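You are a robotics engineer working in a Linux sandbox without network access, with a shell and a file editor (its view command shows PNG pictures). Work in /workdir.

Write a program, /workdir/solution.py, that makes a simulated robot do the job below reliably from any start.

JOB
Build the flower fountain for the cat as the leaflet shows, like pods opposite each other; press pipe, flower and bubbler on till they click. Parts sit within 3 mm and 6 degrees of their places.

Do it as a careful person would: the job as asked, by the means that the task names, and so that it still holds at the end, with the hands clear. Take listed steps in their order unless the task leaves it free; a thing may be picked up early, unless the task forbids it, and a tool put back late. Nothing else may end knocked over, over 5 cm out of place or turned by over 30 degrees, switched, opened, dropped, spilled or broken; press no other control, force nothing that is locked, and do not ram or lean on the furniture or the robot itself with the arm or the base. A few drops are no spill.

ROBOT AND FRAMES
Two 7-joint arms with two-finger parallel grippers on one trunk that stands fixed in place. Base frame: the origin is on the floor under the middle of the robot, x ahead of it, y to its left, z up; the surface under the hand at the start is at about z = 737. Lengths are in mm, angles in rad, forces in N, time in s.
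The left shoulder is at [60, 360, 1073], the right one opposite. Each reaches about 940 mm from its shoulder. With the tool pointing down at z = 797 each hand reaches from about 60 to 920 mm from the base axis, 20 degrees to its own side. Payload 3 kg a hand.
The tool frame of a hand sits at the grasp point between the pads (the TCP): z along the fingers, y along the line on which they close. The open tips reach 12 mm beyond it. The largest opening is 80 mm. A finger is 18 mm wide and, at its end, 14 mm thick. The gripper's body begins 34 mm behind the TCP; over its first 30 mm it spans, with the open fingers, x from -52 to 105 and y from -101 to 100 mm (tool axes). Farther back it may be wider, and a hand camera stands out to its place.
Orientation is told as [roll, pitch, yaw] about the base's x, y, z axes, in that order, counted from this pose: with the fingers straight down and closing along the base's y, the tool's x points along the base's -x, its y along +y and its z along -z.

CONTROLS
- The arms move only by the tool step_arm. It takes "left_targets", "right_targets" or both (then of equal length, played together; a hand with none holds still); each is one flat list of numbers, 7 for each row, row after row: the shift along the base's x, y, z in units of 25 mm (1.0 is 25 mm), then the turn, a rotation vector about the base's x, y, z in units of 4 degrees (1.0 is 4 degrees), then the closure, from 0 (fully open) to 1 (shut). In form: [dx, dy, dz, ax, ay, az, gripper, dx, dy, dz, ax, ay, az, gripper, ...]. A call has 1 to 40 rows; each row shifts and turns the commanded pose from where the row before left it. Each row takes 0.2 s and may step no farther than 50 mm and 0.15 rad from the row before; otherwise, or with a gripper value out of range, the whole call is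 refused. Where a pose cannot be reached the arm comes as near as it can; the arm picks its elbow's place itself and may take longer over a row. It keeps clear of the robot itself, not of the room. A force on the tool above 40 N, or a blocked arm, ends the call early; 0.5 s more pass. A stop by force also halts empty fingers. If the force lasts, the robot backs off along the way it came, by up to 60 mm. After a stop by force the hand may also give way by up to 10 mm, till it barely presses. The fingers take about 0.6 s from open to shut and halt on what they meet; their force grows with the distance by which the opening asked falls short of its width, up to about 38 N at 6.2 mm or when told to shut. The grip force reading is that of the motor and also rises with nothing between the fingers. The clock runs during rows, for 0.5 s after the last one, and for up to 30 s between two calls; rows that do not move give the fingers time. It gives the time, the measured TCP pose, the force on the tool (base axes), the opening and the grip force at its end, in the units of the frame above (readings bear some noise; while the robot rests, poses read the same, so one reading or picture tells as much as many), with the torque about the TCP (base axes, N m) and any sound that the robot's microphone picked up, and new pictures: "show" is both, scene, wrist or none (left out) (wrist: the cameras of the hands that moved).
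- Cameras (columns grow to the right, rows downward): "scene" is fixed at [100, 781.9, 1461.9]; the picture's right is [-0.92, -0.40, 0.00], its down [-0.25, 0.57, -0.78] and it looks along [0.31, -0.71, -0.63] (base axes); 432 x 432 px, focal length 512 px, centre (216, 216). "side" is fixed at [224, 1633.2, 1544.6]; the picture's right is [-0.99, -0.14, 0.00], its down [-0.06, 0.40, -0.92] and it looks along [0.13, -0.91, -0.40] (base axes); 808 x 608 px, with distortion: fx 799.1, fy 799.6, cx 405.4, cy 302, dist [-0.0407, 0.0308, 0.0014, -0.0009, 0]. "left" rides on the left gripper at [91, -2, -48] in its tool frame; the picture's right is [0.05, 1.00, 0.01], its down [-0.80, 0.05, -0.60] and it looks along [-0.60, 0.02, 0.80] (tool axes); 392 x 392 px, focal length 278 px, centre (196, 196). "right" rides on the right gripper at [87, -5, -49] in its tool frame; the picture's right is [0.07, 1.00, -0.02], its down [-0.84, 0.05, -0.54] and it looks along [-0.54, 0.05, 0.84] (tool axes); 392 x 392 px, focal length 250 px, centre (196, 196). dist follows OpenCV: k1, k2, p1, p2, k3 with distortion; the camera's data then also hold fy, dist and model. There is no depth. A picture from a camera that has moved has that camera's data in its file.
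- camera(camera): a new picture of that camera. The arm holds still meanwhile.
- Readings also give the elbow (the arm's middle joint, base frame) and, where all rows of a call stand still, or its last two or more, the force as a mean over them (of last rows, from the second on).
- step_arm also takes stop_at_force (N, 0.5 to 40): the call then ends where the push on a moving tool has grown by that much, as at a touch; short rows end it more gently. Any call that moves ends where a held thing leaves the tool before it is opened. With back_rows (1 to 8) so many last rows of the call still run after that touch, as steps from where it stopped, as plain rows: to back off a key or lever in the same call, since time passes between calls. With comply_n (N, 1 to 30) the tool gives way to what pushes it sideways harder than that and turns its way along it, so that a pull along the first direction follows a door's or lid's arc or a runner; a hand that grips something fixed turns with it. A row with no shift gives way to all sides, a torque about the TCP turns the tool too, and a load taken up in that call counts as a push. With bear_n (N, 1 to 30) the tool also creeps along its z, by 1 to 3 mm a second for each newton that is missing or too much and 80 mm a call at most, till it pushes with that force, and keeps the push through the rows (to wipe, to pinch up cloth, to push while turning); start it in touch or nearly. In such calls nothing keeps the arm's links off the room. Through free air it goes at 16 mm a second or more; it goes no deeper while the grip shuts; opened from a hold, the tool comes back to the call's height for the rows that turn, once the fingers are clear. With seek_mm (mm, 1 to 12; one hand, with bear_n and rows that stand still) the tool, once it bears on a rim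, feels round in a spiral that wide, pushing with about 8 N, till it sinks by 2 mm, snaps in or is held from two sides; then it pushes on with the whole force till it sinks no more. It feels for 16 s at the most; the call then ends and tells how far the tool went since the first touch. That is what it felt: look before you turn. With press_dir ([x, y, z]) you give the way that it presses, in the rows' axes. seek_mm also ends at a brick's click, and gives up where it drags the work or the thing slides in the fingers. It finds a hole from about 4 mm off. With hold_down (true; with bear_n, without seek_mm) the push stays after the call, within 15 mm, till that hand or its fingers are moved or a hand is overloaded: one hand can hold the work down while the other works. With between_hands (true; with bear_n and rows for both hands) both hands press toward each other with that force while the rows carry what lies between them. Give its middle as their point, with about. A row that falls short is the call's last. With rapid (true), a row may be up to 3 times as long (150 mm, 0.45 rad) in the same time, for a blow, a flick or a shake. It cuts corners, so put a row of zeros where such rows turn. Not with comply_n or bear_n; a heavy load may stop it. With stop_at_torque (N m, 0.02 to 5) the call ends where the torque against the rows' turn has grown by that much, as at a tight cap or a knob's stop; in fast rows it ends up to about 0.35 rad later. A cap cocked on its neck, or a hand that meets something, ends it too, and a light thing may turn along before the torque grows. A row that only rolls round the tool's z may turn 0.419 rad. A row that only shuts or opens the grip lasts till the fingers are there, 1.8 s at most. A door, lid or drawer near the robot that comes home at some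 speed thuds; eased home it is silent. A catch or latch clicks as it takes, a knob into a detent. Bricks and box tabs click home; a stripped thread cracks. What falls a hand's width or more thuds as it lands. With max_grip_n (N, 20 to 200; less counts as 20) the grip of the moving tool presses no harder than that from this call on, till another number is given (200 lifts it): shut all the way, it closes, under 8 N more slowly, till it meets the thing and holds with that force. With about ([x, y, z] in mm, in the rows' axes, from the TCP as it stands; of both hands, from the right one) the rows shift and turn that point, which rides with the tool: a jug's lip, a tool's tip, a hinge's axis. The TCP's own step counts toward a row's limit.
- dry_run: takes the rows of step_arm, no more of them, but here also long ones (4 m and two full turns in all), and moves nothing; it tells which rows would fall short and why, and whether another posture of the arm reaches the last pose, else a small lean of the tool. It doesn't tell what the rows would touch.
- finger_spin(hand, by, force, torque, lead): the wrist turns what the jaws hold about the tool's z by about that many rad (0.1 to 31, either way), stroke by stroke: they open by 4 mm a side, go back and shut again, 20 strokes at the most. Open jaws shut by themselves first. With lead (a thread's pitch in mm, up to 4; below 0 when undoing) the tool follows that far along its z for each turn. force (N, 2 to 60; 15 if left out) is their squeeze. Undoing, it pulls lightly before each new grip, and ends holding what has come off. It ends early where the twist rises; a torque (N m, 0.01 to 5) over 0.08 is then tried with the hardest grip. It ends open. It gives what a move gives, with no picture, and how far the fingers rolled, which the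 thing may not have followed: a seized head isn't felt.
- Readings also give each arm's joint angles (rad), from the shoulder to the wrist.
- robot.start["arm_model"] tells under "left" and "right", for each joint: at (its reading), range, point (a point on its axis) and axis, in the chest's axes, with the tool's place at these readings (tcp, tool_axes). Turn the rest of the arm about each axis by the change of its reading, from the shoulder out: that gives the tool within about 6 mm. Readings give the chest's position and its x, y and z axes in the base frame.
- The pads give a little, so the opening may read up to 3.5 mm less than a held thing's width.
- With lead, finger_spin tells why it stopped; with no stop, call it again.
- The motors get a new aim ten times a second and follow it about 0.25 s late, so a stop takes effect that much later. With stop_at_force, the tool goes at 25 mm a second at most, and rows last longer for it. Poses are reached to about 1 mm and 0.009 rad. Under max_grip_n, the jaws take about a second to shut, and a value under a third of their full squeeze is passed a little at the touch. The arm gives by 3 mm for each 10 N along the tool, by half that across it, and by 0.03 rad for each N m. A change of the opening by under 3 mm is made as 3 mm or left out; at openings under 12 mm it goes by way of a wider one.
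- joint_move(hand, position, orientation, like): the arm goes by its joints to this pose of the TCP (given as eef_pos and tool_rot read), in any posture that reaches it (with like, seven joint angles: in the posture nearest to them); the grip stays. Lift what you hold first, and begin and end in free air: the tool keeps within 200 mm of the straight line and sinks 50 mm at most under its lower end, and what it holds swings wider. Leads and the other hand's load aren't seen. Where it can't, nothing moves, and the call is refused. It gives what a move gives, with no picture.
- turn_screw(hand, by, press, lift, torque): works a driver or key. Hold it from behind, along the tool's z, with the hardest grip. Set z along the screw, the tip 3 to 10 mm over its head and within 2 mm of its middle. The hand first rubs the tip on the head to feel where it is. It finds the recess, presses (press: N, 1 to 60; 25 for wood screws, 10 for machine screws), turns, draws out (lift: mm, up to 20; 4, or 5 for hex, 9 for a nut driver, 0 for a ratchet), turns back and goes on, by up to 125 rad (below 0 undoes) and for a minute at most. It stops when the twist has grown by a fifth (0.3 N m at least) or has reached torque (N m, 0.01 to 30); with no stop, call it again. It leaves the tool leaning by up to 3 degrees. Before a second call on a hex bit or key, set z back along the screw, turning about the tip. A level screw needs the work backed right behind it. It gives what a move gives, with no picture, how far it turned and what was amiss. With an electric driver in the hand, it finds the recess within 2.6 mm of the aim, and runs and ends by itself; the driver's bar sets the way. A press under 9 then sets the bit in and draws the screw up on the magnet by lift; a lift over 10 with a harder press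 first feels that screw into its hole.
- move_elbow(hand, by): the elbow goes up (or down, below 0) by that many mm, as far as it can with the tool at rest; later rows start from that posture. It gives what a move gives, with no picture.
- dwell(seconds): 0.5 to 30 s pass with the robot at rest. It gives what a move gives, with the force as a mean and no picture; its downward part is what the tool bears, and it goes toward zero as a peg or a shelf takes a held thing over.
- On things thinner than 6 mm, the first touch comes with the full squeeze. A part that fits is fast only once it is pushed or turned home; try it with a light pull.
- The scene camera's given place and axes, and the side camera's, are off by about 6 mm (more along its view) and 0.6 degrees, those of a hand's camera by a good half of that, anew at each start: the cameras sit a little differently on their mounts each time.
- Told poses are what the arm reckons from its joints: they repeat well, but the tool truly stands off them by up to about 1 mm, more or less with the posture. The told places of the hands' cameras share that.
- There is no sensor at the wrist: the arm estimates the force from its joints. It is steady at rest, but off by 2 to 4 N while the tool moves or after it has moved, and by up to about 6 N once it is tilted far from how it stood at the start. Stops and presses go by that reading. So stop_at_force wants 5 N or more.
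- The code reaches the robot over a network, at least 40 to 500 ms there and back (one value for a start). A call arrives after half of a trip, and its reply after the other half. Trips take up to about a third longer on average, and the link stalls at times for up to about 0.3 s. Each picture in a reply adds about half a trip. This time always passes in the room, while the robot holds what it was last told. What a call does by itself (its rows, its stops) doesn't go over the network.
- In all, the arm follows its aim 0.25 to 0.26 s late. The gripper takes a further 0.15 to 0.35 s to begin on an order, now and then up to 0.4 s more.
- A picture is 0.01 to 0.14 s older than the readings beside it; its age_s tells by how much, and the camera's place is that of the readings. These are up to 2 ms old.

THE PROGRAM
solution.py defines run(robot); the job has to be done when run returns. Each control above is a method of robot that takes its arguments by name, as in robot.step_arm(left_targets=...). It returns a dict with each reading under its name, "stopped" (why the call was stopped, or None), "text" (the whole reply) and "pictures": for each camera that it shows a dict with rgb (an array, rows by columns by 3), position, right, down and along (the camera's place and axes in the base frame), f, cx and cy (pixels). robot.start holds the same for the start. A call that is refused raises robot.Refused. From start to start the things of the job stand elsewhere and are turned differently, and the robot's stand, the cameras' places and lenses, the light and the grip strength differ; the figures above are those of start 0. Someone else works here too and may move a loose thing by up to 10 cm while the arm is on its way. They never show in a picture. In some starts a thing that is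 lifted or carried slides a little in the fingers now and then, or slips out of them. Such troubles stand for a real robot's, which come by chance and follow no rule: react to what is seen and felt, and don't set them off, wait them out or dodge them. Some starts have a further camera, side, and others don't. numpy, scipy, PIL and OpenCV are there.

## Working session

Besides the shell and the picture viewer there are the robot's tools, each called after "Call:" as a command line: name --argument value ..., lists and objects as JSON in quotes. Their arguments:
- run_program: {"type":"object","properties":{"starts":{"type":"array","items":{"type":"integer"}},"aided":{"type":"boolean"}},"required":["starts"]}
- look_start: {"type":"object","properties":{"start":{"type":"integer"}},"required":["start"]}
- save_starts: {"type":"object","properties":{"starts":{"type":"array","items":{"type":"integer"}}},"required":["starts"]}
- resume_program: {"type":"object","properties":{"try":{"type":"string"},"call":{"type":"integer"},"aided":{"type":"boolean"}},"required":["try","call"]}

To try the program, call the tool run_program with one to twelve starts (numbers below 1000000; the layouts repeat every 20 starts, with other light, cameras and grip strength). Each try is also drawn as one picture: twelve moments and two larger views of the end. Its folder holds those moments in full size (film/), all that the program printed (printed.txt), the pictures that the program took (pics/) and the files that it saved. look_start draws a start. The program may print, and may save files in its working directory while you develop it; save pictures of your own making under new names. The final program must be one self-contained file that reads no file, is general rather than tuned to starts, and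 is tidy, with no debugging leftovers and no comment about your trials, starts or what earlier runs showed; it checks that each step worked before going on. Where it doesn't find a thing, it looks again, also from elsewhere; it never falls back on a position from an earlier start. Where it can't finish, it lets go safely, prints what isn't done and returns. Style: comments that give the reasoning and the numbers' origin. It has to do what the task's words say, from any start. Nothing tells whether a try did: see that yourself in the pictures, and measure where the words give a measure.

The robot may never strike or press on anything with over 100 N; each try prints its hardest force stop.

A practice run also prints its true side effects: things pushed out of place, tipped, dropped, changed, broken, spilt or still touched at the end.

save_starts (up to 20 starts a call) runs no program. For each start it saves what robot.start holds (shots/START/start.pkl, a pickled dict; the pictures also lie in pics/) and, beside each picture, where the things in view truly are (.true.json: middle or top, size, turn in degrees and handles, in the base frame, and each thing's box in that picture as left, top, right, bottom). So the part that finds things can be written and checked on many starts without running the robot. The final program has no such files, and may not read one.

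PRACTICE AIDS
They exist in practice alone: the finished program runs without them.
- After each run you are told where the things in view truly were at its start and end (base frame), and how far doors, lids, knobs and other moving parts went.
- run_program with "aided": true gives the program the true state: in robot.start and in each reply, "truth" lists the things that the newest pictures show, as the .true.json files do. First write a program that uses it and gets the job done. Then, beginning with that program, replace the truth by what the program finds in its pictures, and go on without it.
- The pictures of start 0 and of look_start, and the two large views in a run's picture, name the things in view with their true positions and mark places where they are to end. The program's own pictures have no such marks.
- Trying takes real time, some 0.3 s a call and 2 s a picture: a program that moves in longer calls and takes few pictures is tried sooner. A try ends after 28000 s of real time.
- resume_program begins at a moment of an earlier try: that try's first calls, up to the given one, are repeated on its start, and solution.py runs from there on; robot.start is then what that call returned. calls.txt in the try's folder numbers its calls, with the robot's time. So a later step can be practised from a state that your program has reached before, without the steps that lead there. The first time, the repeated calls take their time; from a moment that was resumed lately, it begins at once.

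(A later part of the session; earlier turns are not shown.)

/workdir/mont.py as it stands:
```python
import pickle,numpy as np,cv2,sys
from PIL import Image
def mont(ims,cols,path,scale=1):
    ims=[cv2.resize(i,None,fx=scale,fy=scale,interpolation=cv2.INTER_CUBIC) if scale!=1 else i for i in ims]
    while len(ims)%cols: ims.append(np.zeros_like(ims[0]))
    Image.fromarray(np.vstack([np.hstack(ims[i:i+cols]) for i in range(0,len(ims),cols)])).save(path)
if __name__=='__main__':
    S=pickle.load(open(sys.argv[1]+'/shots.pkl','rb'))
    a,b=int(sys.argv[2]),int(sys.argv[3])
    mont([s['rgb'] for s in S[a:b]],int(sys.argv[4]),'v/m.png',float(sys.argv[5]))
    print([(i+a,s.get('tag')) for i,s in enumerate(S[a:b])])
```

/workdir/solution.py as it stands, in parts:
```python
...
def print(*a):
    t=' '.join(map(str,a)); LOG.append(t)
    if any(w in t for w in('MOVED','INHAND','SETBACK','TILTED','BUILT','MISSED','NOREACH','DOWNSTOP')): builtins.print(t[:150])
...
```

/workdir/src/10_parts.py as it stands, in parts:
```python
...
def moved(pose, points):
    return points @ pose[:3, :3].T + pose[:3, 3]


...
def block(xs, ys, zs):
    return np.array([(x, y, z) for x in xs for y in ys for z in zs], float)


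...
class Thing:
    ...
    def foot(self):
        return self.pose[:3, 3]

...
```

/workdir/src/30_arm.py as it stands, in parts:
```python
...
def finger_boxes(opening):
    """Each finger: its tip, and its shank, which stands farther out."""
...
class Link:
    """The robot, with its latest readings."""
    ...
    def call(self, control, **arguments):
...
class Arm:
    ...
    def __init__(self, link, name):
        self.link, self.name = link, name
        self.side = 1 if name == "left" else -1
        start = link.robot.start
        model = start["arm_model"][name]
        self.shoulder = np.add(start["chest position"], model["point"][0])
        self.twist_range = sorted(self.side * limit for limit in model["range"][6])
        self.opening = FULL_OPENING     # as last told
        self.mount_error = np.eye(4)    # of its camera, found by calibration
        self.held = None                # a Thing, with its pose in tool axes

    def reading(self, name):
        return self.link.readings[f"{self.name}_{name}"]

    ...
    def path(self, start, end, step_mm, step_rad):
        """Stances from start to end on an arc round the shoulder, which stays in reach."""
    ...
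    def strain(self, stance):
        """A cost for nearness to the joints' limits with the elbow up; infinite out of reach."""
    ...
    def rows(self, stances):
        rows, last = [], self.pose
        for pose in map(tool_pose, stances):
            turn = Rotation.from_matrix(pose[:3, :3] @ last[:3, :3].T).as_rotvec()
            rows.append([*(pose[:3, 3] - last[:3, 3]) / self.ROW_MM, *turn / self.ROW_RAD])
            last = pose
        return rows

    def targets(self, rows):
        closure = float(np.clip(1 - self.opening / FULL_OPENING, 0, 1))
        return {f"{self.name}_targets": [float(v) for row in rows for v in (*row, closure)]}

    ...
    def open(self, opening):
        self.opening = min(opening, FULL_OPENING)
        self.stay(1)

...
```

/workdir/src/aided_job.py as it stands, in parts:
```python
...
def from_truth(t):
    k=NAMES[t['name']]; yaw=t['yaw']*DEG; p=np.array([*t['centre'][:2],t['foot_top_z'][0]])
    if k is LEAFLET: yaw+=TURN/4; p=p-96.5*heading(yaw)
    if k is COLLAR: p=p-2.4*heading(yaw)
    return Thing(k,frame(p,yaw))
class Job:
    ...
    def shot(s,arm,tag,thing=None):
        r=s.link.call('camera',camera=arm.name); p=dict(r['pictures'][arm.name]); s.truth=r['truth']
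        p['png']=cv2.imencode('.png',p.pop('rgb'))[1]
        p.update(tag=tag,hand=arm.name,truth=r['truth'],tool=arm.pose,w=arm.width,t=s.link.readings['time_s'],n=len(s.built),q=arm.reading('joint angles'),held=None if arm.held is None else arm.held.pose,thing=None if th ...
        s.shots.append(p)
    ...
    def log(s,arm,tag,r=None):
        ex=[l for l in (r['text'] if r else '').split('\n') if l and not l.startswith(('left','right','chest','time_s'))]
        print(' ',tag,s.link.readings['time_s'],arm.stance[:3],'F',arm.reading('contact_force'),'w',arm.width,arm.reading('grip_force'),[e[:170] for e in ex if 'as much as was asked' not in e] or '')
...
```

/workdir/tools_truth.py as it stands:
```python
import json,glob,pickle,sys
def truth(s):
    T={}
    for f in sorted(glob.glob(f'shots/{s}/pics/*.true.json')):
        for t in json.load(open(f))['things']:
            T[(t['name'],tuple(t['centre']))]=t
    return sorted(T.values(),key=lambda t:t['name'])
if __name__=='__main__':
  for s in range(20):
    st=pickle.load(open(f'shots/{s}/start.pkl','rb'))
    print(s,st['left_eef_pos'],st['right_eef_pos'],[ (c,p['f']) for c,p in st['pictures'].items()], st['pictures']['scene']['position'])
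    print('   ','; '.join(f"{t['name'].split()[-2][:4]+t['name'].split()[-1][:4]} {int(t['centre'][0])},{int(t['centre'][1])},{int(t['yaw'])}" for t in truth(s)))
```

```bash
cd /workdir && cat > /tmp/t.py <<'E'
np.set_printoptions(precision=2,suppress=True,linewidth=200)
def run(robot):
    link=Link(robot); arm=Arm(link,'right')
    print(arm.stance,arm.reading('joint angles'),link.readings['left_eef_pos'],link.readings['left_elbow'])
    def dry(stops):
        stances = [arm.stance]
        for stop in stops: stances += arm.path(stances[-1], np.array(stop), 200, 0.7)
        print(stops[-1],[round(arm.strain(s),1) for s in stances],link.call("dry_run", **arm.targets(arm.rows(stances[1:])))['text'][:420])
    dry([[710.2,83.2,893,2.4,.75]])
    dry([[710.2,83.2,893,2.1,.75]])
    dry([[700,75,893,.3,.4],[710.2,83.2,893,.3,.75],[710.2,83.2,893,2.4,.75]])
E
cat src/10_parts.py src/30_arm.py /tmp/t.py > solution.py; sed -n 160,178p runs/014_start8/calls.txt | tr '\n' ';'
```

```text
160 210.4 s camera;161 211.8 s step_arm;162 212.0 s camera;163 212.3 s dry_run;164 217.0 s step_arm;165 217.2 s camera;166 218.8 s step_arm;167 219.8 s step_arm;168 222.1 s step_arm;169 223.6 s step_arm;170 225.1 s step_arm;171 226.5 s step_arm;172 228.2 s step_arm;173 229.7 s step_arm;174 229.8 s camera;175 230.2 s camera;176 230.5 s dry_run;177 230.7 s dry_run;178 233.6 s step_arm;
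```

Call:
resume_program --try "014_start8" --call 173 --aided true

```text
start 8: the program ran to its end; ended at 230 s after 3 calls; force stops 0; side effects: none; picture: runs/015_start8/film.png
truly, at the start (base frame, mm): fountain pump middle [524.0, 55.0, 759.0], turned -173.0 degrees; pump foam block middle [548.0, 11.0, 752.0], turned 128.0 degrees; pump foam block middle [443.0, 125.0, 752.0], turned -70.0 degrees; filter carrier middle [752.0, -181.0, 755.0], turned -92.0 degrees; charcoal pod middle [494.0, 175.0, 749.0], turned 126.0 degrees; resin pod middle [516.0, 362.0, 749.0], turned 145.0 degrees; charcoal pod middle [701.0, 240.0, 749.0], turned -92.0 degrees; resin pod middle [902.0, -272.0, 749.0], turned -26.0 degrees; drinking dish middle [518.0, 498.0, 753.0], turned -87.0 degrees; leaf collar middle [594.0, -139.0, 746.0], turned 21.0 degrees; riser pipe middle [739.0, -307.0, 794.0], turned -92.0 degrees; flower spout middle [604.0, 287.0, 749.0], turned -61.0 degrees; spout bubbler middle [529.0, -69.0, 748.0], turned -67.0 degrees; fountain basin middle [726.0, 70.0, 764.0], turned -40.0 degrees
truly, at the end (base frame, mm): fountain pump middle [726.0, 70.0, 765.0], turned 140.0 degrees; pump foam block middle [755.0, 46.0, 758.0], turned 140.0 degrees; pump foam block middle [697.0, 94.0, 758.0], turned -40.0 degrees; filter carrier middle [752.0, -181.0, 755.0], turned -92.0 degrees; charcoal pod middle [494.0, 175.0, 749.0], turned 126.0 degrees; resin pod middle [516.0, 362.0, 749.0], turned 145.0 degrees; charcoal pod middle [701.0, 240.0, 749.0], turned -92.0 degrees; resin pod middle [902.0, -272.0, 749.0], turned -26.0 degrees; drinking dish middle [518.0, 498.0, 753.0], turned -87.0 degrees; leaf collar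 middle [594.0, -139.0, 746.0], turned 21.0 degrees; riser pipe middle [726.0, 70.0, 822.0], turned -70.0 degrees; flower spout middle [604.0, 287.0, 749.0], turned -61.0 degrees; spout bubbler middle [529.0, -69.0, 748.0], turned -67.0 degrees; fountain basin middle [726.0, 70.0, 764.0], turned -40.0 degrees; fountain leaflet middle [943.0, 49.0, 870.0], turned -79.0 degrees
[725.4   70.7  893.1    0.35  -0.27] [0.531, 0.85, 0.07, 1.323, -0.166, 0.717, 0.333] [431.6, 613.1, 1008.1] [76.1, 375.1, 1398.9]
[710.2, 83.2, 893, 2.4, 0.75] [0.0, np.float64(1.6), inf, inf, np.float64(0.4)] right hand would fall short: row 2, 3, 4 (row 2: the arm is stretched; short by 3.0 mm and 0.297 rad; another posture of the arm reaches the last pose)
[710.2, 83.2, 893, 2.1, 0.75] [0.0, inf, inf, inf] right hand would fall short: row 2, 3 (row 2: the arm is stretched; short by 6.0 mm and 0.646 rad; no clear posture reaches the last pose from here; it does with the tool turned by [0.105, -0.157, 0.175] rad about the base axes)
[710.2, 83.2, 893, 2.4, 0.75] [0.0, inf, inf, inf, inf, inf, np.float64(0.4)] right hand would fall short: row 1, 2, 3, 4, 5, 6 (row 1: the arm is stretched; short by 9.0 mm and 0.279 rad; another posture of the arm reaches the last pose)
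```

```bash
cd /workdir
cat > shots.py <<'E'
import pickle,cv2,numpy as np,glob,sys
from mont import mont
def load(run):
    S=pickle.load(open(f'runs/{run}/shots.pkl','rb'))
    for p in S:
        if 'png' in p: p['rgb']=cv2.imdecode(p.pop('png'),1)
    return S
RUNS=['011_start1']+[f'014_start{i}' for i in range(2,10)]
E
python - <<'E'
from shots import *
ims=[]
for r in RUNS[:5]:
    S=[p for p in load(r) if p['tag']=='survey']
    ims+=[S[i]['rgb'] for i in(0,2,5,7)]
mont(ims,4,'v/m.png',0.9)
E
```

```text
(no output)
```

View /workdir/v/m.png

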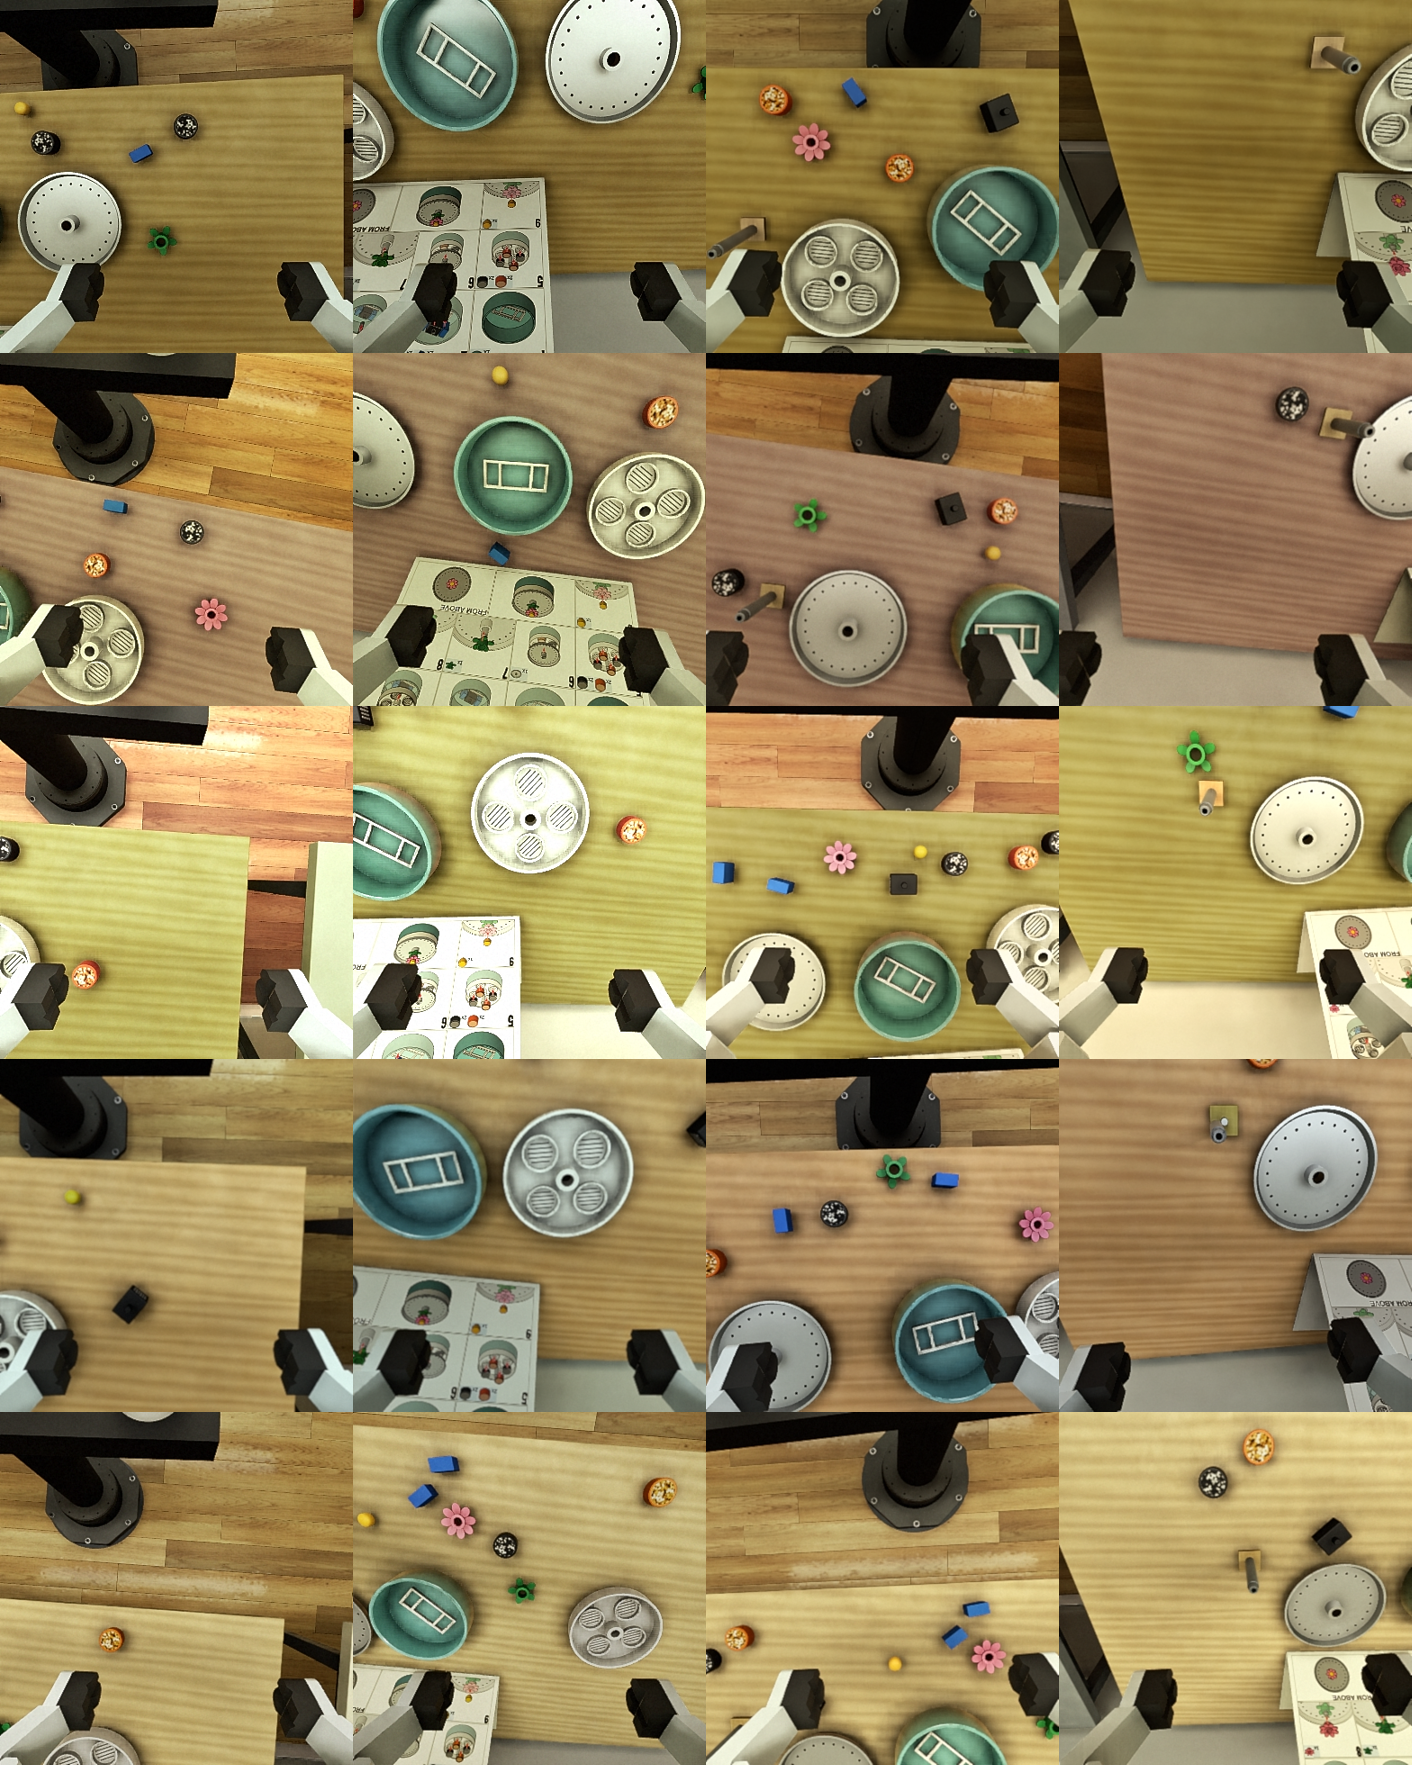

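```bash
cd /workdir && cat src/10_parts.py src/30_arm.py src/aided_job.py > aided.py && cat > t_col.py <<'E'
from shots import *
from aided import *
from builtins import print
from tools_truth import truth
def proj(p,X):
    d=X-p['position']; z=d@p['along']; return np.stack([p['cx']-.5+p['f']*(d@p['right'])/z,p['cy']-.5+p['f']*(d@p['down'])/z],-1)
rows=[]
def add(p,T,tag):
    if 'tool' in p:
        fm=np.zeros((392,392),np.uint8)
        for b in finger_boxes(80): cv2.fillConvexPoly(fm,cv2.convexHull(proj(p,moved(p['tool'],block(*b))).astype(np.int32)),1)
    else:
        fm=np.zeros(p['rgb'].shape[:2],np.uint8); fm[270:]=1
    fm=cv2.dilate(fm,np.ones((9,9)))
    th=[from_truth(t) for t in T]
    if not th: return
    tz=min(t.foot[2] for t in th)
    ms={}
    for t in th:
        m=np.zeros_like(fm)
        if ((t.corners-p['position'])@p['along']).min()<10: continue
        for s in t.solids: cv2.fillConvexPoly(m,cv2.convexHull(proj(p,s).round().astype(np.int32)),1)
        ms[t]=m
    allm=cv2.dilate(np.max([fm]+list(ms.values()),0),np.ones((9,9)))
    for t,m in ms.items():
        i=(cv2.erode(m,np.ones((5,5)))>0)&(fm==0); o=(cv2.dilate(m,np.ones((35,35)))>0)&(allm==0)
        if i.sum()>30 and o.sum()>100 and ((m>0)&(fm>0)).sum()<.1*m.sum(): rows.append((t.kind.name,tag,np.median(p['rgb'][i],0),np.median(p['rgb'][o],0)))
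for r in RUNS:
    for p in load(r):
        if p['tag']=='survey': add(p,p['truth'],r+p['hand'])
for s in range(40):
    st=pickle.load(open(f'shots/{s}/start.pkl','rb'))
    for h in('left','right'): add({k:np.array(v) for k,v in st['pictures'][h].items()},truth(s),f'{s}{h}')
pickle.dump(rows,open('v/cols.pkl','wb'))
im=np.full((700,1400,3),128,np.uint8)
for n,tag,c,o in rows:
    for col,ln in((o,''),(c,n[:2])):
        l=np.log(col+10); u=l[0]-l[2]; v=l[1]-(l[0]+l[2])/2
        xy=(int(330+u*150),int(450-v*300))
        if ln: cv2.putText(im,ln,xy,0,.35,tuple(map(int,col)),1)
        else: cv2.circle(im,xy,2,tuple(map(int,col)),-1)
    l=np.log(c+10)-np.log(o+10); u=l[0]-l[2]; v=l[1]-(l[0]+l[2])/2
    cv2.putText(im,n[:2],(int(1170+u*150),int(400-v*300)),0,.35,tuple(map(int,c)),1)
for x,y in((330,450),(1170,400)): cv2.drawMarker(im,(x,y),(255,0,0),0,30)
Image=__import__('PIL.Image').Image; Image.fromarray(im).save('v/m.png')
np.set_printoptions(precision=2)
for n in sorted({r[0] for r in rows})+['table']:
    C=np.log(np.array([r[2] if n!='table' else r[3] for r in rows if r[0]==n or n=='table'])+10); O=np.log(np.array([r[3] for r in rows if r[0]==n or n=='table'])+10)
    f=lambda l:np.c_[l[:,0]-l[:,2],l[:,1]-(l[:,0]+l[:,2])/2,l.max(1)]
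    print(f'{n:15}',len(C),'abs',*np.percentile(f(C),[1,50,99],axis=0).T,'rel',*np.percentile(f(C)-f(O),[1,50,99],axis=0).T)
E
python t_col.py
```

```text
basin           97 abs [-0.38 -0.1   0.51] [0.1  0.18 0.3 ] [3.85 4.65 5.06] rel [-1.06 -0.72  0.04] [-0.1   0.09  0.25] [-0.9  -0.32  0.03]
bubbler         49 abs [1.02 1.23 1.81] [0.33 0.48 0.77] [5.08 5.38 5.58] rel [0.32 0.69 1.25] [0.16 0.35 0.73] [-0.07  0.27  0.39]
charcoal pod    107 abs [-0.04  0.26  0.67] [-0.08  0.04  0.12] [2.8  4.11 4.74] rel [-0.61 -0.31  0.11] [-0.24 -0.06  0.11] [-2.32 -0.97 -0.39]
drinking dish   63 abs [-0.06  0.11  0.27] [-0.04  0.04  0.11] [4.84 5.18 5.57] rel [-0.77 -0.47 -0.3 ] [-0.23 -0.06  0.1 ] [-0.26  0.13  0.56]
filter carrier  71 abs [-0.02  0.14  0.4 ] [-0.03  0.04  0.12] [4.41 5.12 5.55] rel [-0.75 -0.47 -0.11] [-0.26 -0.08  0.08] [-0.64  0.12  0.39]
flower          45 abs [0.14 0.34 0.59] [-0.53 -0.29 -0.14] [5.17 5.33 5.54] rel [-0.5  -0.23 -0.  ] [-0.59 -0.41 -0.2 ] [-0.03  0.22  0.65]
foam block      105 abs [-1.41 -1.01  0.2 ] [-0.07  0.09  0.23] [3.61 5.02 5.44] rel [-1.92 -1.58 -0.53] [-0.27 -0.02  0.18] [-1.39 -0.08  0.32]
leaf collar     58 abs [-0.25  0.07  0.38] [0.28 0.68 1.07] [4.14 4.69 5.01] rel [-0.89 -0.5  -0.14] [0.27 0.59 1.02] [-0.93 -0.45 -0.08]
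pipe            56 abs [0.05 0.24 0.53] [-0.06  0.04  0.12] [4.2  4.47 4.99] rel [-0.62 -0.35 -0.08] [-0.23 -0.06  0.08] [-0.92 -0.59 -0.18]
pump            63 abs [-0.11  0.15  0.59] [-0.05  0.03  0.14] [2.89 3.76 4.33] rel [-0.68 -0.43  0.05] [-0.25 -0.08  0.08] [-2.17 -1.32 -0.8 ]
resin pod       103 abs [0.69 1.07 2.05] [-0.22  0.12  0.32] [4.32 5.27 5.56] rel [0.09 0.48 1.64] [-0.43  0.05  0.27] [-0.65  0.16  0.36]
table           817 abs [0.37 0.55 0.95] [-0.07  0.1   0.29] [4.74 5.09 5.37] rel [0. 0. 0.] [0. 0. 0.] [0. 0. 0.]
```

View /workdir/v/m.png

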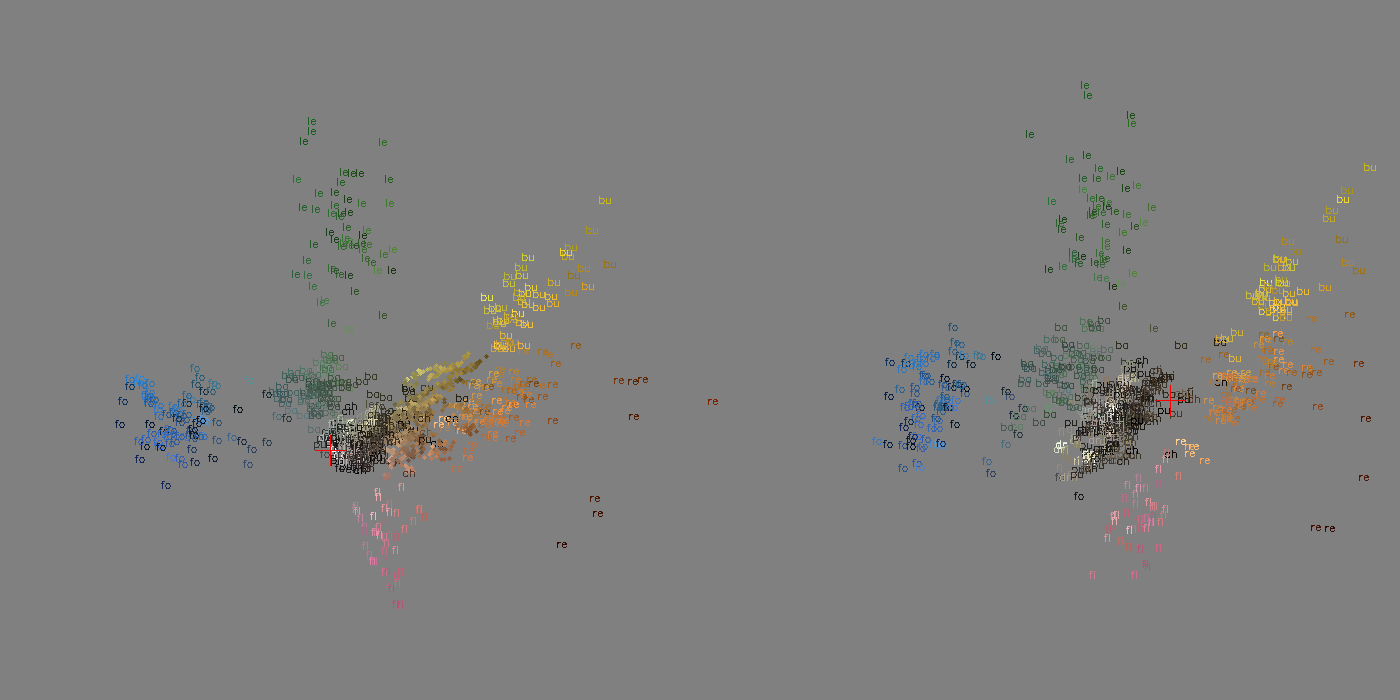

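```bash
cd /workdir && python - <<'E'
from shots import *
S=load('014_start3')
ims=[]
for n in(0,1,3,4,6):
    for tag in('site','part','ref','over','after'):
        ims.append([p for p in S if p['n']==n and p['tag']==tag][-1]['rgb'])
mont(ims,5,'v/m.png',0.9)
S=load('014_start4')
ims=[]
for n in(5,9,10,11,12):
    for tag in('site','part','ref','over','after'):
        ims.append([p for p in S if p['n']==n and p['tag']==tag][-1]['rgb'])
mont(ims,5,'v/m2.png',0.9)
E
```

```text
(no output)
```

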